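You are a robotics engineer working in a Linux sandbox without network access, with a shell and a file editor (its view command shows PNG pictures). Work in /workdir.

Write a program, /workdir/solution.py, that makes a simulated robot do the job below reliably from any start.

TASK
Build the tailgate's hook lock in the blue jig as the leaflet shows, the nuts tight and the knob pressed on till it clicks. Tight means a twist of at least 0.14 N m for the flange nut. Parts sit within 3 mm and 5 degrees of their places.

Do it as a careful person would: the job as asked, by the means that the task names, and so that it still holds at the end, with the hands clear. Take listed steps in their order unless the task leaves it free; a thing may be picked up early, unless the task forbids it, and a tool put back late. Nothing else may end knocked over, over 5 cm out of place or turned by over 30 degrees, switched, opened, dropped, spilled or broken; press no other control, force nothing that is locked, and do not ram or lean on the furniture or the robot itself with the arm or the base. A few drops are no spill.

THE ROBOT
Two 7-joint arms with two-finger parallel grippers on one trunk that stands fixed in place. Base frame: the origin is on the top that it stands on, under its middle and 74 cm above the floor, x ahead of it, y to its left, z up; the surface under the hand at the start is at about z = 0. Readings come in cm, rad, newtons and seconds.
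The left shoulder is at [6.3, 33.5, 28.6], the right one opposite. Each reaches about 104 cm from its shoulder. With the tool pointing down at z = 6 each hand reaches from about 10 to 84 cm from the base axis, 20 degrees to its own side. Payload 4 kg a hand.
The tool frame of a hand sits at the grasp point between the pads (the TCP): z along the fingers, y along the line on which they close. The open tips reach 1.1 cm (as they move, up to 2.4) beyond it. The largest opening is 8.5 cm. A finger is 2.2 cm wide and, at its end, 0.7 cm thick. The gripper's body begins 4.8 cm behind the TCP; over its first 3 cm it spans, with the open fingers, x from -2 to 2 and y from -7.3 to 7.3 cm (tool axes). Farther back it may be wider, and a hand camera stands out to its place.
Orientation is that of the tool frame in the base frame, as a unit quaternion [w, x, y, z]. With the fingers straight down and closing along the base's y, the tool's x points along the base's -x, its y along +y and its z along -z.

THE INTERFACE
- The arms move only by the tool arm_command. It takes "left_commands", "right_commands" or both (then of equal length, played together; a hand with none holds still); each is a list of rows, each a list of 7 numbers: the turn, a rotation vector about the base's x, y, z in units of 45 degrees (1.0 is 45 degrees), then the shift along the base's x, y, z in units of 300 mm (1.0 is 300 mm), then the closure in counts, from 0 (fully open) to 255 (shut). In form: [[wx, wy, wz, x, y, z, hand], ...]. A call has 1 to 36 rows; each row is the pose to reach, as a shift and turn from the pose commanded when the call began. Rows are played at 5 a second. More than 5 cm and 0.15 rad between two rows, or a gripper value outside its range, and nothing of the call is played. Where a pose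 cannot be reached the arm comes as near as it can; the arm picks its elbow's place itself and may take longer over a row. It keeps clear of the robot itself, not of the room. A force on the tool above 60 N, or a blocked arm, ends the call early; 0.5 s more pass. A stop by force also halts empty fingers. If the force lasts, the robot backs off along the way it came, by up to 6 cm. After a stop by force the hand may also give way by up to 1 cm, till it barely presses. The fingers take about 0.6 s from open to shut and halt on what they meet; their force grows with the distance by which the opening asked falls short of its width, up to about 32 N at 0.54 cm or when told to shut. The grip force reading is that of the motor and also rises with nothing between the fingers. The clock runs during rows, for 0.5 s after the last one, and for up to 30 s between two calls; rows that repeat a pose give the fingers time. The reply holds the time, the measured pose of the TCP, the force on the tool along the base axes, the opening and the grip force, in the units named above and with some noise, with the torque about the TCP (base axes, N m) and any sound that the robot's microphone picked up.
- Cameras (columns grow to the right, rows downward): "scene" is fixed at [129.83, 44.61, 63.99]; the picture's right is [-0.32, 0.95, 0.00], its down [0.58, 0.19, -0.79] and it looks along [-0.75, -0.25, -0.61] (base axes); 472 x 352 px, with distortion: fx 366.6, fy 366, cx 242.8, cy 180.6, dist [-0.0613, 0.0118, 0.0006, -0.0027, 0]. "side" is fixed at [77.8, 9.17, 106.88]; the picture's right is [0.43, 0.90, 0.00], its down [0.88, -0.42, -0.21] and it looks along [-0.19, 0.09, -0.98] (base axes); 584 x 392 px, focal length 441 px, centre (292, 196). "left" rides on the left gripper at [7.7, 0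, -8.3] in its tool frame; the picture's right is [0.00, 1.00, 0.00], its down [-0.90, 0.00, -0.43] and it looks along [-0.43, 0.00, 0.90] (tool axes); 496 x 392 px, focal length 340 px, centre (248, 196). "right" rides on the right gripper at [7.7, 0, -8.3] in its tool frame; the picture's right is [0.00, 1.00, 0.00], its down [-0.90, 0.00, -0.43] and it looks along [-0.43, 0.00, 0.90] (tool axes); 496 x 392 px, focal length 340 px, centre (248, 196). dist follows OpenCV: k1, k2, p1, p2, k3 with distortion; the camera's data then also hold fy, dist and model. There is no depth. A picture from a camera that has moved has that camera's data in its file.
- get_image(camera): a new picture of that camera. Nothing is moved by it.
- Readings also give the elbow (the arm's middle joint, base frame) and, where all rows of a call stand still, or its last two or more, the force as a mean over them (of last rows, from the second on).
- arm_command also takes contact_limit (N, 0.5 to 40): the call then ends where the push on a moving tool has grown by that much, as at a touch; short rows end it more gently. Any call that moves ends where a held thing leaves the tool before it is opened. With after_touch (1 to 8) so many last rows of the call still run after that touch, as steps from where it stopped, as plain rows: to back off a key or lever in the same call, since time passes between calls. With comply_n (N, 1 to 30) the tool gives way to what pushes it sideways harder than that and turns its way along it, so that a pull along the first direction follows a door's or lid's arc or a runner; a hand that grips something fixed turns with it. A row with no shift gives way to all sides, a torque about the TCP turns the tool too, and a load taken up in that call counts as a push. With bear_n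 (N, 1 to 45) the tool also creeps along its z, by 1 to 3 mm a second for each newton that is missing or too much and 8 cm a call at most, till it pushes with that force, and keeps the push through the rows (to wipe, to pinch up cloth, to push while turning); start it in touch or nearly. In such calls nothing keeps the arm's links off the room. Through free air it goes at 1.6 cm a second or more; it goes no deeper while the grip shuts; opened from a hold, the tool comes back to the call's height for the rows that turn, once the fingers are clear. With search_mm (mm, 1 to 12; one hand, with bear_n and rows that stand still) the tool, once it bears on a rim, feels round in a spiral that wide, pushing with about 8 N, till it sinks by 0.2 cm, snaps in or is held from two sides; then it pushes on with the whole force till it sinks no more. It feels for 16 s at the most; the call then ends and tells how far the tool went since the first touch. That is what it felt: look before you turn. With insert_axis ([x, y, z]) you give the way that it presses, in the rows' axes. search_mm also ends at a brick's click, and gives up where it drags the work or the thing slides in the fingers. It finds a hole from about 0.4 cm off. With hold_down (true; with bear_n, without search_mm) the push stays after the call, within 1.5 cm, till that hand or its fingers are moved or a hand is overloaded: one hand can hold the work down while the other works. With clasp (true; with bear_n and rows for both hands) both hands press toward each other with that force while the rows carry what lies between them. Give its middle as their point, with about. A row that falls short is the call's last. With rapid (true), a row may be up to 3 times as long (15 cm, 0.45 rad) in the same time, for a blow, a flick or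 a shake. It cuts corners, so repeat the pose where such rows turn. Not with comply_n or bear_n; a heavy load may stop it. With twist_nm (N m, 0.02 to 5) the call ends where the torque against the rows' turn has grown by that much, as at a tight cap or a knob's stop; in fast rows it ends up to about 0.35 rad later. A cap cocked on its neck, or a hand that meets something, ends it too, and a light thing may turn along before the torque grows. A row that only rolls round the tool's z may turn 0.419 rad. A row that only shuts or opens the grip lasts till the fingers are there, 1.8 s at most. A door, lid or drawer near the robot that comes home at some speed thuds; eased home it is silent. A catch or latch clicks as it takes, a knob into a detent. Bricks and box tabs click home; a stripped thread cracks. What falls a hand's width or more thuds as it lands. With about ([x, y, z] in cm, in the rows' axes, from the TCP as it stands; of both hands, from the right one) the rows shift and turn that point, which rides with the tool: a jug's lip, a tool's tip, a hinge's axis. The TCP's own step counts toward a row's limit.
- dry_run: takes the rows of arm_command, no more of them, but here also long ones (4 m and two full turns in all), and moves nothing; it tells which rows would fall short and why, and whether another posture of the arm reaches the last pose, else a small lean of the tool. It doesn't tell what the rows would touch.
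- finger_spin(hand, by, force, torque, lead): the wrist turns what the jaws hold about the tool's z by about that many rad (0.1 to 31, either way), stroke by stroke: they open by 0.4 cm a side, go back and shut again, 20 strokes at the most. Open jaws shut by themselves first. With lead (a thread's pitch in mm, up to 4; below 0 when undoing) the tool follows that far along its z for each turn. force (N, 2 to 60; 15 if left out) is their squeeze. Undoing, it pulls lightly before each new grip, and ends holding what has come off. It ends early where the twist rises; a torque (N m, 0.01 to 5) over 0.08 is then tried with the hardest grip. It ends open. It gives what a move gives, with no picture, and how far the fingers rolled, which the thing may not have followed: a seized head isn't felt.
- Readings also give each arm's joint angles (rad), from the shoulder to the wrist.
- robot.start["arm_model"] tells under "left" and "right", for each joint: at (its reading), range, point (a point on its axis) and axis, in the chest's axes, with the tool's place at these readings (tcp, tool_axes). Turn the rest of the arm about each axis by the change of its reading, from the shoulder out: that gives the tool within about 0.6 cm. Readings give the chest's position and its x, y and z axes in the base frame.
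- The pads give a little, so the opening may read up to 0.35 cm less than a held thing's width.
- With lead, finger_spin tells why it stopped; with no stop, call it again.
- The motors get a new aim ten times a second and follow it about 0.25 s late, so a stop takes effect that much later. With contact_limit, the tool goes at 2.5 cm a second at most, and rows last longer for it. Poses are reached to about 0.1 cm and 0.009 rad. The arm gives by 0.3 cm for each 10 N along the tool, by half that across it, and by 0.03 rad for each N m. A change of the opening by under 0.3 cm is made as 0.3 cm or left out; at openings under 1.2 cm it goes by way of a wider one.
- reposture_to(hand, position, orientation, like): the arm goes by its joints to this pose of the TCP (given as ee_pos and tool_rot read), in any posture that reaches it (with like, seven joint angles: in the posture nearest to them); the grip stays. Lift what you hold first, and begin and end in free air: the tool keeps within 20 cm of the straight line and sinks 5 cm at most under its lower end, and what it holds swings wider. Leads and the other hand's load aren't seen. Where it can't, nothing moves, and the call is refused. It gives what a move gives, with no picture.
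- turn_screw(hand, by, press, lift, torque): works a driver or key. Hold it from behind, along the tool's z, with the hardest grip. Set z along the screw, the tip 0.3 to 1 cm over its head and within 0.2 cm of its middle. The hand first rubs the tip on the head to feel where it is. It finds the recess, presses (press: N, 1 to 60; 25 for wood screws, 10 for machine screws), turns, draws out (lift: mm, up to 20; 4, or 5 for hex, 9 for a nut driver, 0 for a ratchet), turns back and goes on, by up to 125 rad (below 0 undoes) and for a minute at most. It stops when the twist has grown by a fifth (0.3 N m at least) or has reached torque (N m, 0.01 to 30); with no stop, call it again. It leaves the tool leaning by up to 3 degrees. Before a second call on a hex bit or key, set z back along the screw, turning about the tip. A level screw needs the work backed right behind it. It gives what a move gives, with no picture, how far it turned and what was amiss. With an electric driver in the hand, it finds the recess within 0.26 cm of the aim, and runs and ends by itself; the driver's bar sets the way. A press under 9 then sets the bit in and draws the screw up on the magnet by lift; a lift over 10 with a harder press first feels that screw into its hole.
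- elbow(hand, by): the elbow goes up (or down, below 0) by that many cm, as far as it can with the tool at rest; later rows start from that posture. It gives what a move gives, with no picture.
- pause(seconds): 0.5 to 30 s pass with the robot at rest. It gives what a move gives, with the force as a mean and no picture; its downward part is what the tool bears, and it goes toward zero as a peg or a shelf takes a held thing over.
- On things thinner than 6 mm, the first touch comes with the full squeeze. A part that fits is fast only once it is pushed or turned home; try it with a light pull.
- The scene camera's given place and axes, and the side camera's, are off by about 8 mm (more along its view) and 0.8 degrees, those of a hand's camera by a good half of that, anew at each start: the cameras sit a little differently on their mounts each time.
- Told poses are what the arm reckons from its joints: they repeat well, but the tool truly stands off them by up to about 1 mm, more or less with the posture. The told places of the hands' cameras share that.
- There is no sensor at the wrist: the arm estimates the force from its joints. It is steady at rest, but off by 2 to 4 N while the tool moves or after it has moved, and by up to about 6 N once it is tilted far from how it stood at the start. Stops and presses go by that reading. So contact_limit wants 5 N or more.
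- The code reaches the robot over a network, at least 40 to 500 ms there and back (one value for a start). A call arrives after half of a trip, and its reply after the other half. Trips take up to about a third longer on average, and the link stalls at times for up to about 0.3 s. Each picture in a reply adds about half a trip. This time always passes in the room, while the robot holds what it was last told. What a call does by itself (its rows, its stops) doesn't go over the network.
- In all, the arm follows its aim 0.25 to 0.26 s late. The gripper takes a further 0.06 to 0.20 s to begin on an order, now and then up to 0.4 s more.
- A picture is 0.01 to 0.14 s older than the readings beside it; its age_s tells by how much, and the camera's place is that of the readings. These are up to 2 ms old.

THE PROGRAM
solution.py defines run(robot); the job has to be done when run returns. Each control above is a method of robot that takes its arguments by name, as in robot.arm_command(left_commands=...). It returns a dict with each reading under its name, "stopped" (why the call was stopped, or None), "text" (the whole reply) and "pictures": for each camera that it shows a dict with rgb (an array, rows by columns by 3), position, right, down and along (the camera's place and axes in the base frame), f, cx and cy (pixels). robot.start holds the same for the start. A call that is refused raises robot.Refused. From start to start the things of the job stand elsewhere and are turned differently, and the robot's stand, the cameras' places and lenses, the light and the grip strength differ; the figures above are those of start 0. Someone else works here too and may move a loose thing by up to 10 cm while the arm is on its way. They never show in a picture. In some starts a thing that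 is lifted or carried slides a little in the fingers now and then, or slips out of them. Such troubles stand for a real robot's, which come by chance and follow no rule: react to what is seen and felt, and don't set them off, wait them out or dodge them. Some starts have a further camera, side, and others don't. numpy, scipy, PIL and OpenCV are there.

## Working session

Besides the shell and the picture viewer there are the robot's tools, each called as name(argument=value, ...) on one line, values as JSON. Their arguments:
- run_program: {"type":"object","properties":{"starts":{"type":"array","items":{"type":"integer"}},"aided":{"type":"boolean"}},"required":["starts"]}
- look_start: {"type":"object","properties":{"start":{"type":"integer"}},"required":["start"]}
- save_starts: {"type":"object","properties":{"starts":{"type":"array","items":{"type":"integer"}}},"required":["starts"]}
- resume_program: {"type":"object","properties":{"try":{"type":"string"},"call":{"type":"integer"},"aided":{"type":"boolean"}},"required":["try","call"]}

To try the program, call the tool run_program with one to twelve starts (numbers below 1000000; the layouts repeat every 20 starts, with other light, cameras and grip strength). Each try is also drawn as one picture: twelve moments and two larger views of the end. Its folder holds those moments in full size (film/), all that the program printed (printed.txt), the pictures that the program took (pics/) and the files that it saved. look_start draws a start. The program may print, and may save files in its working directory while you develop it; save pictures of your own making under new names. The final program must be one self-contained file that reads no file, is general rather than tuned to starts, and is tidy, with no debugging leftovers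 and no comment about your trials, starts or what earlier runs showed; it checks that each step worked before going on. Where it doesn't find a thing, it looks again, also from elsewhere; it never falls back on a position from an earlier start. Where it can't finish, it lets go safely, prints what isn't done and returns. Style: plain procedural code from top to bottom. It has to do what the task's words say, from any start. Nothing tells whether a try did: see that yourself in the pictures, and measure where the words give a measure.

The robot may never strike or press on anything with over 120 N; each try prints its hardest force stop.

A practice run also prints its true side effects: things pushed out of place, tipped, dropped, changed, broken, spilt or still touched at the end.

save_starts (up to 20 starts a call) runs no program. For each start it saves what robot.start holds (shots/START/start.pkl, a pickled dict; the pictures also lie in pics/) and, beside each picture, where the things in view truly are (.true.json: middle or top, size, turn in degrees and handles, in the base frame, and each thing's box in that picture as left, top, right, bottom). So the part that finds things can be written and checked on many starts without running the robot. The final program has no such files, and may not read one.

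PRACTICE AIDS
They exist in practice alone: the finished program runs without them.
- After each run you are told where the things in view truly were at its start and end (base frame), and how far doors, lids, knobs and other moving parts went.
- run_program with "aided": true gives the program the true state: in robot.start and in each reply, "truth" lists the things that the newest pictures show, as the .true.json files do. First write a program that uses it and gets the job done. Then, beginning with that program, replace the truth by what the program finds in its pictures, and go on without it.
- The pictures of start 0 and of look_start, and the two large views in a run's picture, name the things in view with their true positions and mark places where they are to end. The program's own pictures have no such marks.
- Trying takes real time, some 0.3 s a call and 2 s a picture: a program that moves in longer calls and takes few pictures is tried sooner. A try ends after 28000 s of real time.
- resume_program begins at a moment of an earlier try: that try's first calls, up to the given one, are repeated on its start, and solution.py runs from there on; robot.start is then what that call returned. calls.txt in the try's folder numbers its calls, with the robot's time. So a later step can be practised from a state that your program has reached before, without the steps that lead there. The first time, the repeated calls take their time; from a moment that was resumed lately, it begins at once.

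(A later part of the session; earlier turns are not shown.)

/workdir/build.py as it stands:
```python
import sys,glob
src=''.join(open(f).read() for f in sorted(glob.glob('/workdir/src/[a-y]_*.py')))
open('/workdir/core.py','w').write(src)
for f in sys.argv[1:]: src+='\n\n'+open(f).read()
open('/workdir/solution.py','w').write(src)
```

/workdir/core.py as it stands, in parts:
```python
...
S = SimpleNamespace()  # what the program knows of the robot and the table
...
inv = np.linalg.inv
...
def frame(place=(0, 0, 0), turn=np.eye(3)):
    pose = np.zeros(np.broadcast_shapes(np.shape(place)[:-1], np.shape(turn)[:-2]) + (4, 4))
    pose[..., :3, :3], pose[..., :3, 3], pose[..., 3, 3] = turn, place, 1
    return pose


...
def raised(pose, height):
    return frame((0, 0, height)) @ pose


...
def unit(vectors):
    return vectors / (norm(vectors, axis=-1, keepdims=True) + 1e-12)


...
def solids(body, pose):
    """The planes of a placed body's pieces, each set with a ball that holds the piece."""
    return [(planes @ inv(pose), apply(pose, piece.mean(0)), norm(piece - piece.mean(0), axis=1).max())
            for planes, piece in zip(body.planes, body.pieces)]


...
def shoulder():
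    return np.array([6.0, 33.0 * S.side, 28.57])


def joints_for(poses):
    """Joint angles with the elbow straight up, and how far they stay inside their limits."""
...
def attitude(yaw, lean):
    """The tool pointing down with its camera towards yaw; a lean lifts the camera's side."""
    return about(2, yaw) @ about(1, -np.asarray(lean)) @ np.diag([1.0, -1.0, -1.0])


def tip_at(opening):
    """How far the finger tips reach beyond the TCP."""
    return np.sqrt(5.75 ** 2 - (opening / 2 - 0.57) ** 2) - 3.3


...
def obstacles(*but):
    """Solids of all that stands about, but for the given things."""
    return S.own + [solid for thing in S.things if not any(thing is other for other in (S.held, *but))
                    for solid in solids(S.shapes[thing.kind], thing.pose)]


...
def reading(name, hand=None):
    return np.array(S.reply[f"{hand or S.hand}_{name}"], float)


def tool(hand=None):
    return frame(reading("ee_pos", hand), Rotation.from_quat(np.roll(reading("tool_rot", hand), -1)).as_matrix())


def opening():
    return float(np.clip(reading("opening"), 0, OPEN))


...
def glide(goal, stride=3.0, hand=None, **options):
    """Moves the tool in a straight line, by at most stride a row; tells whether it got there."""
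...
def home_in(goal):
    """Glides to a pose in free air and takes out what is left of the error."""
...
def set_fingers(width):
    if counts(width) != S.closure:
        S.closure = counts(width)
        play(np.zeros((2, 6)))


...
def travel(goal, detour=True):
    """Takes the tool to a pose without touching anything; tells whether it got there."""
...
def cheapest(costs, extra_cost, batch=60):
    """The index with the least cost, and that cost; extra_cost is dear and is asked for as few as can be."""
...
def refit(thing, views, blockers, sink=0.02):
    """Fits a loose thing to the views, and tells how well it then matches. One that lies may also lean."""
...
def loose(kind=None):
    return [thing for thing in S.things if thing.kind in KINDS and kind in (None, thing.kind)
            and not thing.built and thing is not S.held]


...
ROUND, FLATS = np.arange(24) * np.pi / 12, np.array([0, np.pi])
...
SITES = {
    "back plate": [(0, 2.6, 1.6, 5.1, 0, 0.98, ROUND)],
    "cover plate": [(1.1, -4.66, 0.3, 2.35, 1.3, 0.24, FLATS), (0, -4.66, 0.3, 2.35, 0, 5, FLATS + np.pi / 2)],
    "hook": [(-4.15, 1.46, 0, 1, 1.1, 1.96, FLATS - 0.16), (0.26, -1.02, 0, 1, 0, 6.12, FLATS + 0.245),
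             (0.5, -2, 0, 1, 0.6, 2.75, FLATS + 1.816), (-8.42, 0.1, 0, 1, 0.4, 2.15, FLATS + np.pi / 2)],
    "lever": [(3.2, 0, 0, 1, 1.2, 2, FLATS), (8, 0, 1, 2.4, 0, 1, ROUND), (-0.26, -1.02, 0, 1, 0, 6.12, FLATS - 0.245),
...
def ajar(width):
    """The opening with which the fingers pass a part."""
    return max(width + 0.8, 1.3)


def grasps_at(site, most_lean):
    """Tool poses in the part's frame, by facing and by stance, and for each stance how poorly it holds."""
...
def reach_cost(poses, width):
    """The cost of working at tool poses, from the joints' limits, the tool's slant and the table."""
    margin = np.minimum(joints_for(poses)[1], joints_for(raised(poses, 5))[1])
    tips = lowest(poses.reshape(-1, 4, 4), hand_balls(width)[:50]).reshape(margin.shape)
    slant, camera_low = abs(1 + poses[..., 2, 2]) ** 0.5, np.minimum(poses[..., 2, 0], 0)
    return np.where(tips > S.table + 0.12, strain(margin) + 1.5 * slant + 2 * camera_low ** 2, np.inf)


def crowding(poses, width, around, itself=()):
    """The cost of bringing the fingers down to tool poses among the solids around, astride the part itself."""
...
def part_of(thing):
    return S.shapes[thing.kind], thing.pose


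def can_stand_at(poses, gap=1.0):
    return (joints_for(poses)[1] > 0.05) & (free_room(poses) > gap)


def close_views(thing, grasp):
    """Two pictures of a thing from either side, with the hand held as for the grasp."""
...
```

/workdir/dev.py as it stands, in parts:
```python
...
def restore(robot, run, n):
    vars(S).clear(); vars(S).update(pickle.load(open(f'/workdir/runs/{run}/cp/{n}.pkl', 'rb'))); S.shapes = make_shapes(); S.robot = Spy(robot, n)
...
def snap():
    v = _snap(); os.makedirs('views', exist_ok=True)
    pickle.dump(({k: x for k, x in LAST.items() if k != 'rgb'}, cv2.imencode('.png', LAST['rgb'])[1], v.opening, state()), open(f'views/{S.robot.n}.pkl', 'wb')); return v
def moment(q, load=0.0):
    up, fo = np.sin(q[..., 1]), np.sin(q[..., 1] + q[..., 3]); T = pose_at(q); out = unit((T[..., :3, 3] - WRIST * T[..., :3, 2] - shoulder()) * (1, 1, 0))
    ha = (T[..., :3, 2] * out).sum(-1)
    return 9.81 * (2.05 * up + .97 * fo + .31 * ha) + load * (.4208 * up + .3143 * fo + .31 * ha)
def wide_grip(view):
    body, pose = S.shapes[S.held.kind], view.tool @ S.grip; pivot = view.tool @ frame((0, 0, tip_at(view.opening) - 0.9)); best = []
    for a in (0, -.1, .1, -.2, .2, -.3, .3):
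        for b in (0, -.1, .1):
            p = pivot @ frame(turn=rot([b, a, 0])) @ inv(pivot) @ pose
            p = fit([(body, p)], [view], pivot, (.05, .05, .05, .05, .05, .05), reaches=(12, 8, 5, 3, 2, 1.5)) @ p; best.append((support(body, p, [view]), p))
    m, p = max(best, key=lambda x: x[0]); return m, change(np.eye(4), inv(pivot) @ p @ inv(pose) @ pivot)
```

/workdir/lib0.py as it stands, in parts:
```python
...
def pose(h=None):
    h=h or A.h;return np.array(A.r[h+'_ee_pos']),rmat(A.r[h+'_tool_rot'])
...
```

View /workdir/start0/pics/000_side.png

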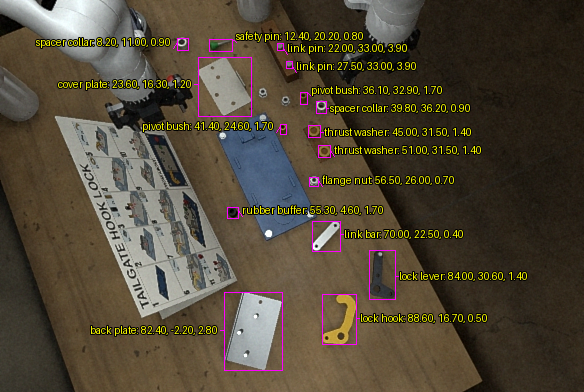

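```bash
cd /workdir && ls v | head -50; ls runs/010_start12 runs/010_start12/cp runs/011_start12; tail -25 runs/010_start12/log.txt | cut -c1-330; cat runs/011_start12/printed.txt; tail -30 runs/011_start12/log.txt | cut -c1-300
```

```text
a.png
b.png
c.png
world0.pkl
world1.pkl
world10.pkl
world11.pkl
world12.pkl
world13.pkl
world14.pkl
world15.pkl
world16.pkl
world17.pkl
world18.pkl
world2.pkl
world3.pkl
world4.pkl
world5.pkl
world6.pkl
world7.pkl
world8.pkl
world9.pkl
runs/010_start12:
calls.txt
cp
film
film.png
log.txt
pics
printed.txt
solution.py
views

runs/010_start12/cp:
46.pkl
59.pkl

runs/011_start12:
calls.txt
film
film.png
log.txt
pics
printed.txt
solution.py
40 image right
41 t=68.5 repost   -> [10.42, -8.01, 20.96] F [-0.1, -0.5, -1.3] T [0.12, -0.04, 0.01] op 8.53 0.0  | 
42 image right
43 t=70.0 arm_co 3r d=[ 4.266 -6.502 -0.018] w=[-0.002  0.     0.26 ] g=0  -> [14.83, -14.48, 20.9] F [0.2, -0.2, -0.2] T [0.05, -0.1, 0.04] op 8.53 0.1  | right joints allow a turn about the tool's z of: [2.967, -3.142]
44 image right
45 t=71.8 arm_co 5r d=[  1.484 -10.692   0.042] w=[-0.004 -0.005  0.521] g=0  -> [16.26, -25.21, 20.94] F [0.3, -0.1, -0.6] T [0.0, -0.02, -0.01] op 8.53 0.0  | right joints allow a turn about the tool's z of: [3.665, -2.094]
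46 image right
CHECKPOINT 46 step 0 back plate
47 t=85.0 arm_co 2r d=[0. 0. 0.] w=[0. 0. 0.] g=201  -> [16.27, -25.16, 20.93] F [0.7, 0.2, -0.7] T [-0.05, 0.02, -0.03] op 1.81 0.1  | right joints allow a turn about the tool's z of: [3.665, -2.094]
48 t=91.5 repost   -> [17.89, -0.4, 17.56] F [0.8, 0.1, -1.5] T [0.01, 0.0, 0.13] op 1.81 0.1  | 
49 image right
50 t=92.9 arm_co 3r d=[-3.321  6.144  0.024] w=[0.003 0.003 0.   ] g=201  -> [14.55, 5.76, 17.53] F [1.2, -0.2, -0.6] T [0.05, 0.0, 0.07] op 1.81 0.1  | right joints allow a turn about the tool's z of: [5.934, -1.92]
51 image right
   # review back plate 0.911 [13.911  1.479  0.198] True
   # plan back plate 0.0 True [16.201  2.71   5.597] -0.0
52 t=95.1 arm_co 4r d=[ 1.651 -3.05  -8.603] w=[ 0.001 -0.006  0.   ] g=201  -> [16.2, 2.61, 9.01] F [1.1, 0.4, -0.1] T [-0.05, 0.14, 0.14] op 1.81 0.0  | right joints allow a turn about the tool's z of: [4.363, -1.92]
53 t=95.9 arm_co 1r d=[ 0.001  0.1   -0.083] w=[-0.     0.002  0.002] g=201  -> [16.24, 2.73, 8.9] F [1.0, -1.7, 0.3] T [0.31, 0.05, 0.12] op 1.81 0.0  | right joints allow a turn about the tool's z of: [4.363, -1.92]
54 t=96.8 arm_co 1r d=[-0.039 -0.02   0.027] w=[-0.001  0.004  0.002] g=201  -> [16.21, 2.75, 8.91] F [-0.9, -0.2, -0.7] T [0.18, -0.31, 0.11] op 1.81 0.1  | right joints allow a turn about the tool's z of: [4.363, -1.92]
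55 t=97.6 arm_co 1r d=[-0.009 -0.04   0.017] w=[-0.005 -0.005 -0.006] g=201  -> [16.2, 2.67, 8.93] F [0.8, 0.0, -1.6] T [0.11, 0.03, 0.11] op 1.81 0.1  | right joints allow a turn about the tool's z of: [4.363, -1.92]
56 t=100.0 arm_co 9r d=[ 0.001  0.04  -3.333] w=[0.001 0.004 0.002] g=201 {'contact_limit': 9} -> [16.17, 2.77, 5.55] F [-0.3, -0.2, 0.3] T [0.15, -0.09, 0.16] op 1.81 0.0  | right joints allow a turn about the tool's z of: [3.84, -1.92]
57 t=101.5 arm_co 2r d=[0. 0. 0.] w=[0. 0. 0.] g=254  -> [16.18, 2.73, 5.67] F [1.0, -0.7, -0.2] T [0.22, 0.04, 0.16] op 0.97 37.0  | right joints allow a turn about the tool's z of: [3.84, -1.92]
58 t=103.5 arm_co 7r d=[0. 0. 4.] w=[0. 0. 0.] g=254  -> [16.21, 2.76, 9.62] F [-1.0, 0.5, -6.0] T [0.04, -0.25, 0.11] op 0.97 36.9  | right joints allow a turn about the tool's z of: [4.538, -1.92]
59 image right
   # grip back plate 0.354 [-0.029 -0.035  0.031 -0.003  0.002 -0.01 ] 0.97
CHECKPOINT 59 end
arrive         [ 0.598 -0.322  0.852  2.827 -0.1    1.468] [ 0.356  0.654  0.017  1.555 -0.017  0.932  1.171] [0.9 0.  0.6]
zero           [ 0.498 -0.322  0.852  1.464  1.364  1.468] [ 0.356  0.654  0.017  1.555 -0.017  0.932  1.171] [1.  0.  0.5]
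zero           [ 0.498 -0.322  0.752  1.464  1.364  1.468] [ 0.356  0.654  0.017  1.555 -0.017  0.932  1.171] [1.  0.  0.5]
zero           [ 0.498 -0.322  0.752  1.464  1.364  1.468] [ 0.356  0.654  0.017  1.555 -0.017  0.932  1.171] [1.  0.  0.4]
zero           [ 0.498 -0.422  0.752  1.464  1.364  1.468] [ 0.356  0.654  0.019  1.555 -0.017  0.932  1.171] [0.9 0.  0.5]
pause          [ 0.498 -0.322  0.752  1.464  1.364  1.468] [ 0.356  0.654  0.017  1.555 -0.017  0.932  1.171] [0.9 0.  0.6]
pause          [ 0.498 -0.322  0.752  1.464  1.364  1.468] [ 0.356  0.654  0.017  1.555 -0.017  0.932  1.171] [0.9 0.  0.4]
x0.02          [ 0.498 -0.322  0.752  1.464  1.364  1.468] [ 0.356  0.654  0.017  1.555 -0.017  0.932  1.171] [ 0.8 -0.2  0.6]
x0.02          [ 0.498 -0.322  0.752  1.464  1.364  1.468] [ 0.356  0.654  0.017  1.555 -0.017  0.932  1.171] [1.  0.  0.5]
x0.02          [ 0.498 -0.422  0.752  1.464  1.364  1.468] [ 0.356  0.654  0.017  1.555 -0.017  0.932  1.171] [0.9 0.  0.4]
x0.02          [ 0.498 -0.322  0.752  1.464  1.364  1.468] [ 0.356  0.654  0.017  1.555 -0.017  0.932  1.171] [0.8 0.  0.5]
x0.02          [ 0.498 -0.322  0.752  1.464  1.364  1.468] [ 0.356  0.654  0.017  1.555 -0.017  0.932  1.171] [ 0.9 -0.1  0.4]
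x-0.02         [ 0.498 -0.322  0.752  1.464  1.364  1.468] [ 0.356  0.654  0.017  1.555 -0.017  0.932  1.171] [ 0.8 -0.2  0.4]
x-0.02         [ 0.498 -0.322  0.752  1.464  1.364  1.468] [ 0.356  0.654  0.017  1.555 -0.017  0.932  1.171] [0.8 0.  0.5]
x-0.02         [ 0.498 -0.322  0.752  1.464  1.364  1.468] [ 0.356  0.654  0.017  1.555 -0.017  0.932  1.171] [1.  0.  0.4]
x-0.02         [ 0.498 -0.322  0.752  1.464  1.364  1.468] [ 0.356  0.654  0.019  1.555 -0.017  0.932  1.171] [ 1.  -0.1  0.3]
x-0.02         [ 0.498 -0.322  0.752  1.464  1.364  1.468] [ 0.356  0.654  0.017  1.555 -0.017  0.932  1.171] [0.9 0.  0.5]
x-0.02         [ 0.498 -0.322  0.752  1.464  1.364  1.468] [ 0.356  0.654  0.017  1.555 -0.017  0.932  1.171] [ 0.9 -0.1  0.5]
y0.05          [-0.502  0.178  0.652  1.464  1.364  1.468] [ 0.356  0.654  0.017  1.559 -0.017  0.93   1.169] [ 1.1 -0.3 -1.5]
y0.05          [-0.002  1.078  0.852  2.827 -0.1    1.468] [ 0.358  0.654  0.017  1.555 -0.017  0.932  1.168] [ 1.5 -0.9 -2.1]
y0.05          [-0.102  0.978  0.752  1.464  1.364  1.468] [ 0.358  0.656  0.017  1.555 -0.017  0.932  1.168] [ 1.5 -0.8 -1.9]
y-0.05         [-0.102  0.978  0.852  1.464  1.364  1.468] [ 0.358  0.654  0.017  1.555 -0.017  0.932  1.168] [ 1.6 -0.9 -2. ]
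y-0.05         [-0.302  0.178  0.652  1.464  1.364  1.468] [ 0.356  0.654  0.017  1.559 -0.017  0.93   1.169] [-0.4 -0.5 -0.9]
y-0.05         [-0.302  0.278  0.852  2.827 -0.1    1.468] [ 0.356  0.654  0.017  1.557 -0.017  0.93   1.169] [-0.5 -0.5 -0.9]
z-0.3          [-0.802  0.078 -2.748  1.464  1.364  1.468] [ 0.356  0.658  0.017  1.562 -0.016  0.922  1.169] [ 0.1  0.1 -1.8]
z-0.3          [-0.102  0.278 -5.248  1.464  1.364  1.468] [ 0.356  0.663  0.017  1.564 -0.016  0.916  1.169] [ 0.3 -0.4 -0.8]
z-0.3          [-0.202  0.278 -8.448  1.464  1.364  1.468] [ 0.356  0.668  0.016  1.566 -0.016  0.908  1.169] [-0.8 -0.2 -0.7]
z-0.3          [ -0.202  -0.422 -11.548   1.464   1.364   1.468] [ 0.354  0.672  0.016  1.571 -0.016  0.899  1.169] [ 0.2 -1.1 -0.8]
z-0.3          [ -0.102  -0.422 -14.048   1.464   1.364   1.468] [ 0.354  0.675  0.016  1.573 -0.016  0.894  1.169] [0.3 0.6 0.1]
z-0.3          [ -0.002  -0.422 -17.648   1.464   1.364   1.468] [ 0.353  0.681  0.016  1.576 -0.016  0.885  1.169] [ 0.7 -0.2 -0.2]
z0.3           [ -0.302  -0.522 -15.148   1.464   1.364   1.468] [ 0.353  0.677  0.014  1.574 -0.016  0.89   1.169] [ 0.3  0.4 -0.6]
z0.3           [ -0.402  -0.122 -12.648   1.464   1.364   1.468] [ 0.354  0.674  0.014  1.571 -0.014  0.897  1.168] [ 0.1  0.3 -1. ]
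z0.3           [-0.002  0.178 -9.548  2.827 -0.1    1.468] [ 0.353  0.67   0.014  1.567 -0.014  0.904  1.168] [-0.3 -0.9 -1. ]
cz-0.3         [ -0.202  -0.022 -11.748   1.464   1.364   1.468] [ 0.353  0.674  0.014  1.569 -0.014  0.899  1.168] [-0.7 -0.7 -0.5]
cz-0.3         [ -0.602   0.178 -15.248   1.464   1.364   1.468] [ 0.353  0.677  0.012  1.574 -0.014  0.89   1.168] [0.6 0.6 0.6]
cz-0.3         [ -0.502   0.078 -18.548   1.464   1.364   1.468] [ 0.353  0.682  0.012  1.576 -0.014  0.883  1.168] [ 0.2  0.1 -0.8]
cz-0.3         [ -0.002  -0.022 -20.848   1.464   1.364   1.468] [ 0.353  0.688  0.012  1.578 -0.014  0.876  1.168] [-0.2  0.2  0.4]
54 t=83.6 arm_co 1r d=[0.02 0.   0.  ] w=[0. 0. 0.] g=0  -> [53.84, -15.65, 12.22] F [0.8, -0.2, 0.6] T [0.05, 0.01, 0.18] op 8.53 0.0  | right joints allow a turn about the tool's z of: [5.061, -2.793]
55 t=84.5 arm_co 1r d=[0.02 0.   0.  ] w=[0. 0. 0.] g=0  -> [53.84, -15.65, 12.22] F [1.0, 0.0, 0.5] T [0.02, 0.04, 0.17] op 8.53 0.0  | right joints allow a turn about the tool's z of: [5.061, -2.793]
56 t=85.3 arm_co 1r d=[0.02 0.   0.  ] w=[0. 0. 0.] g=0  -> [53.84, -15.66, 12.22] F [0.9, 0.0, 0.4] T [0.02, 0.03, 0.18] op 8.53 0.0  | right joints allow a turn about the tool's z of: [5.061, -2.793]
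57 t=86.1 arm_co 1r d=[0.02 0.   0.  ] w=[0. 0. 0.] g=0  -> [53.84, -15.65, 12.22] F [0.8, 0.0, 0.5] T [0.02, 0.01, 0.17] op 8.53 0.0  | right joints allow a turn about the tool's z of: [5.061, -2.793]
58 t=87.0 arm_co 1r d=[0.02 0.   0.  ] w=[0. 0. 0.] g=0  -> [53.84, -15.65, 12.22] F [0.9, -0.1, 0.4] T [0.03, 0.02, 0.17] op 8.53 0.3  | right joints allow a turn about the tool's z of: [5.061, -2.793]
59 t=87.8 arm_co 1r d=[-0.02  0.    0.  ] w=[0. 0. 0.] g=0  -> [53.84, -15.65, 12.22] F [0.8, -0.2, 0.4] T [0.05, 0.01, 0.18] op 8.53 0.1  | right joints allow a turn about the tool's z of: [5.061, -2.793]
60 t=88.6 arm_co 1r d=[-0.02  0.    0.  ] w=[0. 0. 0.] g=0  -> [53.84, -15.65, 12.22] F [0.8, 0.0, 0.5] T [0.02, 0.01, 0.18] op 8.53 0.2  | right joints allow a turn about the tool's z of: [5.061, -2.793]
61 t=89.5 arm_co 1r d=[-0.02  0.    0.  ] w=[0. 0. 0.] g=0  -> [53.84, -15.65, 12.22] F [1.0, 0.0, 0.4] T [0.03, 0.02, 0.17] op 8.53 0.0  | right joints allow a turn about the tool's z of: [5.061, -2.793]
62 t=90.3 arm_co 1r d=[-0.02  0.    0.  ] w=[0. 0. 0.] g=0  -> [53.84, -15.65, 12.22] F [1.0, -0.1, 0.3] T [0.04, 0.02, 0.17] op 8.53 0.0  | right joints allow a turn about the tool's z of: [5.061, -2.793]
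63 t=91.1 arm_co 1r d=[-0.02  0.    0.  ] w=[0. 0. 0.] g=0  -> [53.84, -15.65, 12.22] F [0.9, 0.0, 0.5] T [0.03, 0.02, 0.18] op 8.53 0.1  | right joints allow a turn about the tool's z of: [5.061, -2.793]
64 t=92.0 arm_co 1r d=[-0.02  0.    0.  ] w=[0. 0. 0.] g=0  -> [53.84, -15.65, 12.22] F [0.9, -0.1, 0.5] T [0.03, 0.02, 0.19] op 8.53 0.0  | right joints allow a turn about the tool's z of: [5.061, -2.793]
65 t=92.8 arm_co 1r d=[0.   0.05 0.  ] w=[0. 0. 0.] g=0  -> [53.74, -15.6, 12.21] F [1.1, -0.3, -1.5] T [0.1, 0.02, 0.22] op 8.53 0.0  | right joints allow a turn about the tool's z of: [5.061, -2.793]
66 t=93.6 arm_co 1r d=[0.   0.05 0.  ] w=[0. 0. 0.] g=0  -> [53.79, -15.51, 12.23] F [1.5, -0.9, -2.1] T [0.18, 0.12, 0.2] op 8.53 0.2  | right joints allow a turn about the tool's z of: [5.061, -2.793]
67 t=94.5 arm_co 1r d=[0.   0.05 0.  ] w=[0. 0. 0.] g=0  -> [53.78, -15.52, 12.22] F [1.5, -0.8, -1.9] T [0.16, 0.1, 0.2] op 8.53 0.0  | right joints allow a turn about the tool's z of: [5.061, -2.793]
68 t=95.3 arm_co 1r d=[ 0.   -0.05  0.  ] w=[0. 0. 0.] g=0  -> [53.78, -15.52, 12.23] F [1.6, -0.9, -2.0] T [0.17, 0.11, 0.19] op 8.53 0.0  | right joints allow a turn about the tool's z of: [5.061, -2.793]
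69 t=96.1 arm_co 1r d=[ 0.   -0.05  0.  ] w=[0. 0. 0.] g=0  -> [53.76, -15.6, 12.21] F [-0.4, -0.5, -0.9] T [0.15, -0.15, 0.19] op 8.53 0.0  | right joints allow a turn about the tool's z of: [5.061, -2.793]
70 t=97.0 arm_co 1r d=[ 0.   -0.05  0.  ] w=[0. 0. 0.] g=0  -> [53.76, -15.59, 12.23] F [-0.5, -0.5, -0.9] T [0.15, -0.17, 0.19] op 8.53 0.1  | right joints allow a turn about the tool's z of: [5.061, -2.793]
71 t=98.4 arm_co 4r d=[ 0.   0.  -0.3] w=[0. 0. 0.] g=0  -> [53.71, -15.61, 11.87] F [0.1, 0.1, -1.8] T [0.08, -0.08, 0.15] op 8.53 0.0  | right joints allow a turn about the tool's z of: [5.061, -2.793]
72 t=99.8 arm_co 4r d=[ 0.   0.  -0.3] w=[0. 0. 0.] g=0  -> [53.78, -15.59, 11.62] F [0.3, -0.4, -0.8] T [0.06, -0.05, 0.17] op 8.53 0.0  | right joints allow a turn about the tool's z of: [5.061, -2.793]
73 t=101.3 arm_co 4r d=[ 0.   0.  -0.3] w=[0. 0. 0.] g=0  -> [53.77, -15.59, 11.3] F [-0.8, -0.2, -0.7] T [0.07, -0.22, 0.21] op 8.53 0.0  | right joints allow a turn about the tool's z of: [5.061, -2.793]
74 t=102.7 arm_co 4r d=[ 0.   0.  -0.3] w=[0. 0. 0.] g=0  -> [53.77, -15.66, 10.99] F [0.2, -1.1, -0.8] T [0.17, -0.18, 0.18] op 8.53 0.1  | right joints allow a turn about the tool's z of: [5.061, -2.793]
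75 t=104.1 arm_co 4r d=[ 0.   0.  -0.3] w=[0. 0. 0.] g=0  -> [53.78, -15.66, 10.74] F [0.3, 0.6, 0.1] T [-0.06, -0.14, 0.15] op 8.53 0.1  | right joints allow a turn about the tool's z of: [5.061, -2.793]
76 t=105.6 arm_co 4r d=[ 0.   0.  -0.3] w=[0. 0. 0.] g=0  -> [53.79, -15.66, 10.38] F [0.7, -0.2, -0.2] T [0.04, -0.11, 0.09] op 8.53 0.2  | right joints allow a turn about the tool's z of: [5.061, -2.793]
77 t=107.8 arm_co 4r d=[0.  0.  0.3] w=[0. 0. 0.] g=0  -> [53.76, -15.67, 10.63] F [0.3, 0.4, -0.6] T [0.07, -0.06, 0.02] op 8.53 0.0  | right joints allow a turn about the tool's z of: [5.061, -2.793]
78 t=109.3 arm_co 4r d=[0.  0.  0.3] w=[0. 0. 0.] g=0  -> [53.75, -15.63, 10.88] F [0.1, 0.3, -1.0] T [0.05, -0.05, 0.19] op 8.53 0.2  | right joints allow a turn about the tool's z of: [5.061, -2.793]
79 t=110.8 arm_co 4r d=[0.  0.  0.3] w=[0. 0. 0.] g=0  -> [53.79, -15.6, 11.19] F [-0.3, -0.9, -1.0] T [0.2, -0.22, 0.09] op 8.53 0.0  | right joints allow a turn about the tool's z of: [5.061, -2.793]
80 t=112.2 arm_co 4r d=[ 0.   0.  -0.3] w=[0. 0. 0.] g=0 {'contact_limit': 6} -> [53.77, -15.62, 10.97] F [-0.7, -0.7, -0.5] T [0.15, -0.19, 0.14] op 8.53 0.0  | right joints allow a turn about the tool's z of: [5.061, -2.793]
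81 t=113.6 arm_co 4r d=[ 0.   0.  -0.3] w=[0. 0. 0.] g=0 {'contact_limit': 6} -> [53.73, -15.6, 10.62] F [0.6, 0.6, 0.6] T [-0.02, 0.03, 0.04] op 8.53 0.1  | right joints allow a turn about the tool's z of: [5.061, -2.793]
82 t=115.1 arm_co 4r d=[ 0.   0.  -0.3] w=[0. 0. 0.] g=0 {'contact_limit': 6} -> [53.74, -15.61, 10.29] F [0.2, 0.1, -0.8] T [0.01, -0.02, 0.01] op 8.53 0.1  | right joints allow a turn about the tool's z of: [5.061, -2.793]
83 t=116.5 arm_co 4r d=[ 0.   0.  -0.3] w=[0. 0. 0.] g=0 {'contact_limit': 6} -> [53.79, -15.62, 10.06] F [-0.2, 0.2, 0.4] T [0.02, -0.17, 0.11] op 8.53 0.1  | right joints allow a turn about the tool's z of: [5.061, -2.793]
```

```bash
cd /workdir && ls pics | head -30; ls runs/002_start0 runs/002_start0/pics runs/003_start0 runs/004_start0| head -120; cat mont.py
```

```text
runs/002_start0:
calls.txt
film
film.png
pics
printed.txt
solution.py

runs/002_start0/pics:
000_left.json
000_left.png
000_right.json
000_right.png
000_scene.json
000_scene.png
000_side.json
000_side.png
006_left.json
006_left.png
008_left.json
008_left.png
011_left.json
011_left.png
013_left.json
013_left.png
015_left.json
015_left.png
018_left.json
018_left.png
020_left.json
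020_left.png
022_left.json
022_left.png
025_left.json
025_left.png
027_left.json
027_left.png
029_left.json
029_left.png
033_left.json
033_left.png

runs/003_start0:
calls.txt
film
film.png
pics
printed.txt
solution.py

runs/004_start0:
calls.txt
film
film.png
pics
pics.pkl
printed.txt
solution.py
import sys,cv2,numpy as np
def mont(files,out,cols=2,scale=1.0,labels=None):
    ims=[cv2.imread(f) if isinstance(f,str) else f for f in files]
    ims=[cv2.resize(i,None,fx=scale,fy=scale,interpolation=cv2.INTER_CUBIC) for i in ims]
    h=max(i.shape[0] for i in ims);w=max(i.shape[1] for i in ims)
    rows=(len(ims)+cols-1)//cols
    M=np.zeros((rows*h,cols*w,3),np.uint8)
    for k,i in enumerate(ims):
        r,c=divmod(k,cols);M[r*h:r*h+i.shape[0],c*w:c*w+i.shape[1]]=i
        lab=labels[k] if labels else (files[k][-28:] if isinstance(files[k],str) else '')
        cv2.putText(M,lab,(c*w+3,r*h+12),0,0.4,(0,255,0),1)
    cv2.imwrite(out,M)
if __name__=='__main__':
    mont(sys.argv[4:],sys.argv[1],int(sys.argv[2]),float(sys.argv[3]))
```

```bash
cd /workdir && python mont.py v/a.png 4 0.8 runs/002_start0/pics/0[0-3][0-9]_left.png && ls runs/004_start0/pics | grep png | wc -l
```

```text
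30
```

View /workdir/v/a.png

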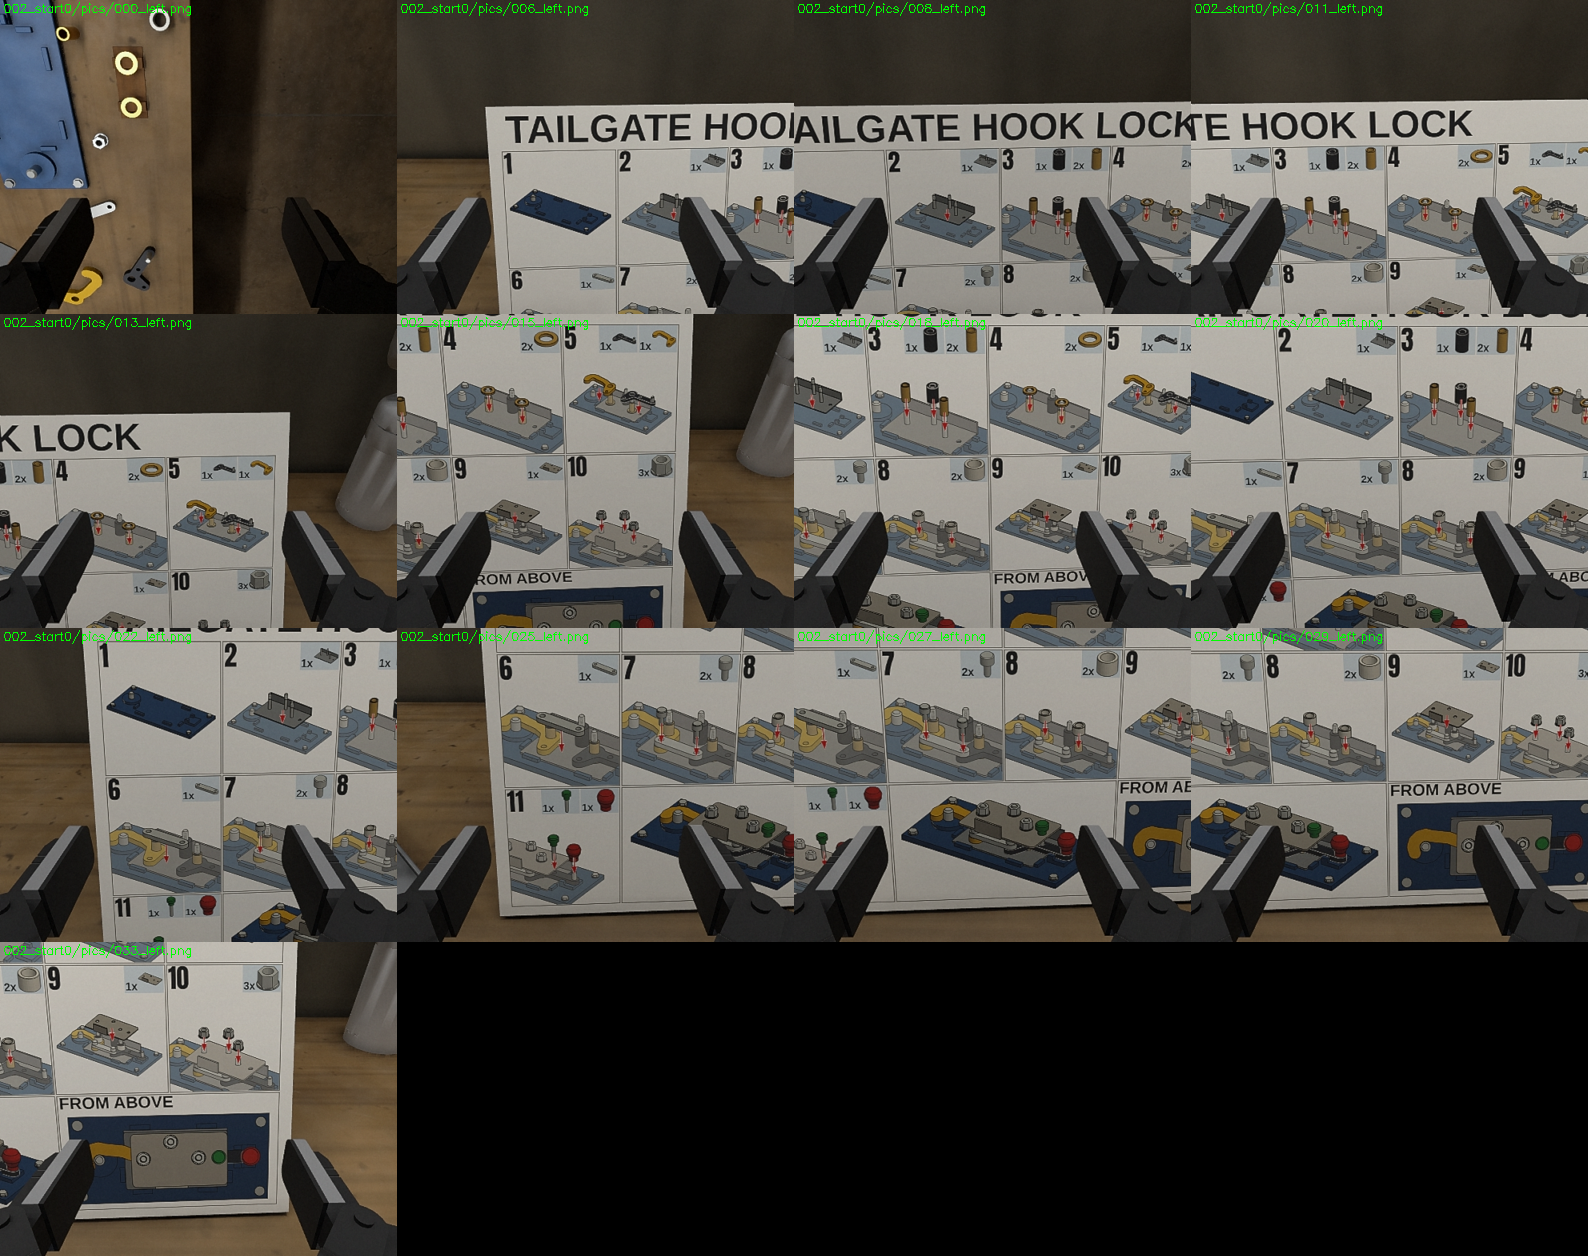

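```bash
cd /workdir && cat > x_exp.py <<'EOF'
def run(robot):
    restore(robot, '010_start12', 46)
    th = loose('back plate')[0]
    for name, x, y, z, face, w, lean in (('stud com', 0, 2.6, 2.0, 20, .98, 0), ('stud com', 0, 2.6, 2.0, 200, .98, 0), ('stud 0', 0, 2.6, 2.0, 0, .98, 0), ('stud 180', 0, 2.6, 2.0, 180, .98, 0), ('flange', 2.5, 4.38, .6, 0, .24, 0), ('flange', 2.5, 4.38, .6, 180, .24, 0), ('stud com lean', 0, 2.6, 2.6, 20, .98, 40), ('stud com lean', 0, 2.6, 2.6, 200, .98, 40)):
        turn = attitude(np.radians(face), np.radians(lean)); hold = frame(np.array([x, y, z]) - tip_at(w) * turn[:, 2], turn)
        g = th.pose @ hold
        if joints_for(g)[1] < .05 or not can_stand_at(raised(g, 6)[None], .3)[0]: print(name, face, 'out', joints_for(g)[1]); continue
        set_fingers(ajar(w))
        refit(th, close_views(th, g), obstacles(th), .05); g = th.pose @ hold
        travel(raised(g, 5)); home_in(raised(g, 5))
        if not glide(g, .4, contact_limit=9): print(name, 'blocked'); glide(raised(g, 5)); continue
        S.grip = inv(tool()) @ th.pose; set_fingers(0); S.held = th; p = tool()
        glide(raised(tool(), 3), .6); print(name, face, opening(), wide_grip(snap()))
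        glide(frame(tool()[:3, 3] + (3, -3, 3), tool()[:3, :3])); glide(raised(p, 3)); S.robot.pause(seconds=10); print('   later', wide_grip(snap()))
        glide(raised(p, .02), .3, contact_limit=12); set_fingers(ajar(w)); S.held = None; glide(raised(p, 5))
EOF
python build.py dev.py x_exp.py
```

```text
(no output)
```

resume_program(try="010_start12", call=46, aided=true)

```text
start 12: the program ran to its end; ended at 345 s after 127 calls; force stops 0; side effects: none; picture: runs/013_start12/film.png
truly, at the start (base frame, cm): back plate middle [14.2, 0.6, 2.8], turned -62.0 degrees; lock hook middle [22.8, -28.0, 0.5], turned 33.0 degrees; lock lever middle [31.6, -7.0, 1.4], turned 60.0 degrees; link bar middle [37.8, -31.1, 0.4], turned 81.0 degrees; pivot bush middle [53.5, -26.1, 1.7], turned -173.0 degrees; thrust washer middle [49.0, -31.5, 1.4], turned 0.0 degrees; spacer collar middle [98.9, -7.8, 0.9], turned -48.0 degrees; link pin middle [72.5, -33.0, 3.9], turned 0.0 degrees; pivot bush middle [76.8, -28.0, 1.7], turned -122.0 degrees; thrust washer middle [54.8, -31.0, 1.4], turned 1.0 degrees; spacer collar middle [79.8, -23.5, 0.9], turned 58.0 degrees; link pin middle [78.0, -33.0, 3.9], turned 0.0 degrees; rubber buffer middle [60.9, -1.3, 1.7], turned 156.0 degrees; cover plate middle [85.5, -8.3, 1.2], turned -118.0 degrees; safety pin middle [65.2, -30.2, 0.8], turned -153.0 degrees; flange nut middle [70.8, -10.3, 0.7], turned 91.0 degrees
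truly, at the end (base frame, cm): back plate middle [14.6, 0.9, 2.8], turned -63.0 degrees; lock hook middle [22.8, -28.0, 0.5], turned 33.0 degrees; lock lever middle [31.6, -7.0, 1.4], turned 60.0 degrees; link bar middle [37.8, -31.1, 0.4], turned 81.0 degrees; pivot bush middle [53.5, -26.1, 1.7], turned -173.0 degrees; thrust washer middle [49.0, -31.5, 1.4], turned 0.0 degrees; spacer collar middle [98.9, -7.8, 0.9], turned -48.0 degrees; link pin middle [72.5, -33.0, 3.9], turned 0.0 degrees; pivot bush middle [76.8, -28.0, 1.7], turned -122.0 degrees; thrust washer middle [54.8, -31.0, 1.4], turned 1.0 degrees; spacer collar middle [79.8, -23.5, 0.9], turned 58.0 degrees; link pin middle [78.0, -33.0, 3.9], turned 0.0 degrees; rubber buffer middle [60.9, -1.3, 1.7], turned 156.0 degrees; cover plate middle [85.5, -8.3, 1.2], turned -118.0 degrees; safety pin middle [65.2, -30.2, 0.8], turned -153.0 degrees; flange nut middle [70.8, -10.3, 0.7], turned 91.0 degrees
stud com 20 0.97 (np.float64(0.9027864173685256), array([ 0.021, -0.099,  0.005,  0.007, -0.011,  0.002]))
   later (np.float64(0.9040476557399545), array([ 0.024, -0.099,  0.007,  0.008, -0.011,  0.001]))
stud com 200 0.97 (np.float64(0.8391156370239206), array([0.064, 0.07 , 0.228, 0.005, 0.01 , 0.012]))
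   later (np.float64(0.8308066213680153), array([0.062, 0.058, 0.215, 0.   , 0.011, 0.011]))
stud 0 0 0.97 (np.float64(0.936026936026936), array([ 0.022,  0.044,  0.06 , -0.004, -0.011,  0.001]))
   later (np.float64(0.9429530201342282), array([ 0.022,  0.048,  0.064, -0.002, -0.012,  0.001]))
stud 180 180 0.97 (np.float64(0.9025117706202861), array([ 0.057, -0.072, -0.002,  0.002,  0.   , -0.001]))
   later (np.float64(0.9081523787675414), array([ 0.053, -0.074,  0.   ,  0.   ,  0.002, -0.   ]))
flange 0 0.27 (np.float64(0.8763387132214154), array([-0.028,  0.029, -0.002,  0.009, -0.011,  0.01 ]))
   later (np.float64(0.9238970309219124), array([-0.041,  0.04 ,  0.007,  0.01 , -0.01 ,  0.008]))
flange 180 0.27 (np.float64(0.914829246187938), array([ 0.066,  0.003, -0.001, -0.013, -0.001,  0.001]))
   later (np.float64(0.9160255268784879), array([ 0.066,  0.003,  0.001, -0.014, -0.001,  0.   ]))
stud com lean 20 out 0.3187564720088405
stud com lean blocked
```

```bash
cd /workdir && tail -16 runs/010_start6/log.txt | cut -c1-420; cat runs/012_start6/printed.txt; grep -B3 -A1 "blocked\|contact" runs/013_start12/log.txt | tail -12 | cut -c1-330
```

```text
48 image left
49 t=104.0 arm_co 3r d=[3.928 5.85  0.01 ] w=[ 0.002  0.002 -0.002] g=201  -> [82.95, 6.24, 14.79] F [-0.1, -1.2, 2.7] T [0.12, 0.36, 0.14] op 1.8 0.0  | left joints allow a turn about the tool's z of: [3.316, -4.014]
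50 image left
   # review back plate 0.963 [90.699 -2.506  0.254] True
   # plan back plate 1.53 True [87.438 -1.102  5.53 ] 40.002
51 t=106.5 arm_co 4r d=[ 4.488 -7.342 -5.673] w=[ 0.001 -0.002 -0.002] g=201  -> [87.36, -1.09, 9.16] F [1.0, -1.9, 2.4] T [0.26, 0.49, 0.07] op 1.8 0.1  | left joints allow a turn about the tool's z of: [2.967, -3.84]
52 t=107.4 arm_co 1r d=[ 0.078 -0.012 -0.043] w=[-0.006  0.     0.005] g=201  -> [87.49, -1.11, 9.14] F [0.7, -1.0, 2.4] T [0.2, 0.51, 0.12] op 1.8 0.2  | left joints allow a turn about the tool's z of: [2.967, -3.84]
53 t=108.4 arm_co 1r d=[-0.052  0.008 -0.023] w=[ 0.003  0.003 -0.003] g=201  -> [87.49, -1.11, 9.15] F [0.8, -1.0, 2.1] T [0.19, 0.38, 0.17] op 1.8 0.1  | left joints allow a turn about the tool's z of: [2.967, -3.84]
54 t=109.5 arm_co 1r d=[-0.052  0.008 -0.033] w=[-0.006 -0.002  0.004] g=201  -> [87.4, -1.04, 9.16] F [1.8, -1.5, 3.7] T [0.32, 0.57, 0.07] op 1.8 0.1  | left joints allow a turn about the tool's z of: [2.967, -3.84]
55 t=112.3 arm_co 10r d=[ 0.038 -0.062 -3.63 ] w=[ 0.008 -0.003 -0.005] g=201 {'contact_limit': 9} -> [87.43, -1.1, 5.41] F [0.6, -1.2, 3.8] T [0.21, 0.47, 0.19] op 1.8 0.1  | left joints allow a turn about the tool's z of: [2.967, -3.84]
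56 t=113.8 arm_co 2r d=[0. 0. 0.] w=[0. 0. 0.] g=254  -> [87.43, -1.1, 5.43] F [0.6, -0.3, 4.6] T [0.15, 0.48, 0.16] op 0.95 35.8  | left joints allow a turn about the tool's z of: [2.967, -3.84]
57 t=116.5 arm_co 7r d=[0. 0. 4.] w=[0. 0. 0.] g=254  -> [86.78, -0.93, 6.42] F [1.4, -2.3, -0.7] T [0.07, 0.49, 0.24] op 0.95 36.3 stopped in row 7 (left hand): the arm was blocked; the commanded pose is now the measured one | left joints allow a turn about the tool's z of: [2.967, -3.84] / stops so far: 1 / stopped in row 7 (left hand): the arm was blocked; the commanded pose is now the measured one
58 image left
   # grip back plate 0.942 [-0.357  0.112  0.044 -0.032 -0.076  0.011] 0.95
59 t=119.3 arm_co 8r d=[ 0.  0. 21.] w=[0. 0. 0.] g=254  -> [85.08, -0.27, 11.3] F [0.9, -1.2, -4.6] T [0.2, 0.33, 0.0] op 0.95 35.5 stopped in row 8 (left hand): the arm was blocked; the commanded pose is now the measured one | left joints allow a turn about the tool's z of: [2.793, -3.491] / stops so far: 2 / stopped in row 8 (left hand): the arm was blocked; the commanded pose is now the measured one
CHECKPOINT 59 end
84 40 M=27.9 True dz=2.99 [ 0.384  1.073  0.021  0.99   0.386  0.431 -0.571] [ 0.375  1.037 -0.002  0.97   0.377  0.487 -0.543]
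88 40 M=29.5 True dz=3.11 [ 0.37   1.19  -0.014  0.726  0.346  0.569 -0.492] [ 0.365  1.152 -0.026  0.709  0.339  0.62  -0.469]
90 40 M=30.3 True dz=2.96 [ 0.365  1.265 -0.028  0.545  0.316  0.672 -0.44 ] [ 0.363  1.237 -0.038  0.513  0.307  0.73  -0.417]
88 55 M=28.3 True dz=3.07 [ 0.391  1.134 -0.012  1.073 -1.527 -0.244  1.367] [ 0.358  1.089 -0.086  1.072 -1.649 -0.284  1.546]
96 55 M=31.2 True dz=3.03 [ 0.387  1.374  0.016  0.489  0.581  0.4   -0.717] [ 0.382  1.332 -0.01   0.49   0.567  0.438 -0.677]
92 42 M=30.9 True dz=3.01 [ 0.375  1.335  0.     0.41   0.286  0.702 -0.422] [ 0.372  1.306 -0.009  0.379  0.279  0.759 -0.4  ]
100 65 out
--
157 t=310.9 arm_co 2r d=[-3.04  3.   -3.08] w=[-0.004  0.    -0.003] g=254  -> [19.23, 1.58, 6.15] F [1.7, -0.3, -4.5] T [0.2, -0.12, 0.18] op 0.27 32.7  | right joints allow a turn about the tool's z of: [4.014, -3.316]
158 t=321.6 pause  {'seconds': 10} -> [19.24, 1.55, 6.19] F [2.4, -0.2, -4.3] T [0.17, -0.03, 0.2] op 0.27 32.6  | 
159 image right
160 t=325.1 arm_co 10r d=[ 0.05  0.01 -2.91] w=[-0.001  0.003 -0.003] g=254 {'contact_limit': 12} -> [19.28, 1.55, 3.28] F [0.2, -0.9, -2.6] T [0.12, -0.15, -0.06] op 0.27 32.4  | right joints allow a turn about the tool's z of: [3.84, -3.316]
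161 t=326.4 arm_co 2r d=[0. 0. 0.] w=[0. 0. 0.] g=215  -> [19.31, 1.59, 3.26] F [0.3, -1.3, -0.1] T [0.32, 0.0, 0.06] op 1.28 0.0  | right joints allow a turn about the tool's z of: [3.84, -3.316]
--
169 t=338.5 arm_co 1r d=[-0.039 -0.001  0.014] w=[ 0.002 -0.004  0.001] g=201  -> [17.83, 1.89, 9.66] F [1.8, 0.8, -0.2] T [0.16, 0.11, 0.23] op 1.81 0.1  | right joints allow a turn about the tool's z of: [5.934, -2.618]
170 t=339.4 arm_co 1r d=[-0.029  0.009  0.014] w=[-0.001 -0.001  0.003] g=201  -> [17.75, 1.95, 9.65] F [0.8, 0.3, 0.5] T [0.14, -0.03, 0.19] op 1.81 0.1  | right joints allow a turn about the tool's z of: [5.934, -2.618]
171 t=340.2 arm_co 1r d=[ 0.051 -0.051  0.024] w=[-0.    -0.002 -0.006] g=201  -> [17.79, 1.89, 9.74] F [0.8, 1.0, -0.1] T [0.07, 0.03, 0.21] op 1.81 0.0  | right joints allow a turn about the tool's z of: [5.934, -2.618]
172 t=343.7 arm_co 13r d=[ 0.011  0.009 -5.066] w=[-0.009  0.002  0.004] g=201 {'contact_limit': 9} -> [17.8, 1.86, 5.26] F [0.9, 1.0, 3.3] T [-0.06, 0.15, 0.25] op 1.76 0.1 stopped in row 13 (right hand): the force on the tool changed by as much as was asked; the commanded pose now lies on the row's line, as far along as the to
173 t=344.7 arm_co 2r d=[0.001 0.039 4.414] w=[ 0.    -0.001  0.   ] g=201  -> [17.84, 1.92, 9.52] F [0.2, 1.1, -1.1] T [0.11, -0.07, 0.16] op 1.81 0.1  | right joints allow a turn about the tool's z of: [5.934, -2.618]
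```

```bash
cd /workdir && cat > x_exp.py <<'EOF'
def run(robot):
    restore(robot, '010_start6', 45)
    th = loose('back plate')[0]; w = .98
    SITES['back plate'] = [(0, 2.6, 1.6, 5.1, 0, 0.98, ROUND)]
    holds, poor = grasps_at(SITES['back plate'][0], 64); picks = th.pose @ holds
    q, m = joints_for(picks); M = moment(q, 5.3); c = poor + reach_cost(picks, w) * .1 + M
    best, cost = cheapest(c.ravel(), lambda g: crowding(picks.reshape(-1, 4, 4)[g], w, obstacles(th), solids(*part_of(th))))
    hold = holds.reshape(-1, 4, 4)[best]; g = th.pose @ hold
    print(th.pose[:3, 3], 'M', M.ravel()[best], 'lean', np.degrees(np.arccos(-g[2, 2])), hold[:3, 3], poor[best % len(poor)])
    set_fingers(ajar(w)); refit(th, close_views(th, g), obstacles(th), .1); g = th.pose @ hold
    travel(raised(g, 5)); home_in(raised(g, 5))
    if not glide(g, .4, contact_limit=9): print('blocked'); return
    S.grip = inv(tool()) @ th.pose; set_fingers(0); S.held = th; p = tool()
    out = unit((p[:3, 3] - shoulder()) * (1, 1, 0))
    for k in range(7):
        z0 = tool()[2, 3]; q0 = reading('joint angles'); ok = glide(raised(tool(), 1.5), .5)
        print(k, f"M={moment(q0, 5.3):.1f}", ok, f"dz={tool()[2, 3] - z0:.2f}", q0, reading('joint angles'), reading('ft_force'))
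        if ok: break
        glide(p); p = frame(p[:3, 3] - 2 * out, p[:3, :3]); print('drag', glide(p, .7), reading('ft_force'))
    print(wide_grip(snap()))
    p = tool()
    for k in range(8):
        g = frame(p[:3, 3] + (k - 2) * 1.5 * out, p[:3, :3])
        if joints_for(raised(g, 3))[1] < 0.02: break
        glide(g, 1); z0 = tool()[2, 3]; q0 = reading('joint angles'); ok = glide(raised(tool(), 3), .5)
        print('out', k, f"M={moment(q0, 5.3):.1f}", ok, f"dz={tool()[2, 3] - z0:.2f}", q0, reading('joint angles'), reading('ft_force'))
    print(wide_grip(snap()))
EOF
python build.py dev.py x_exp.py
```

```text
(no output)
```

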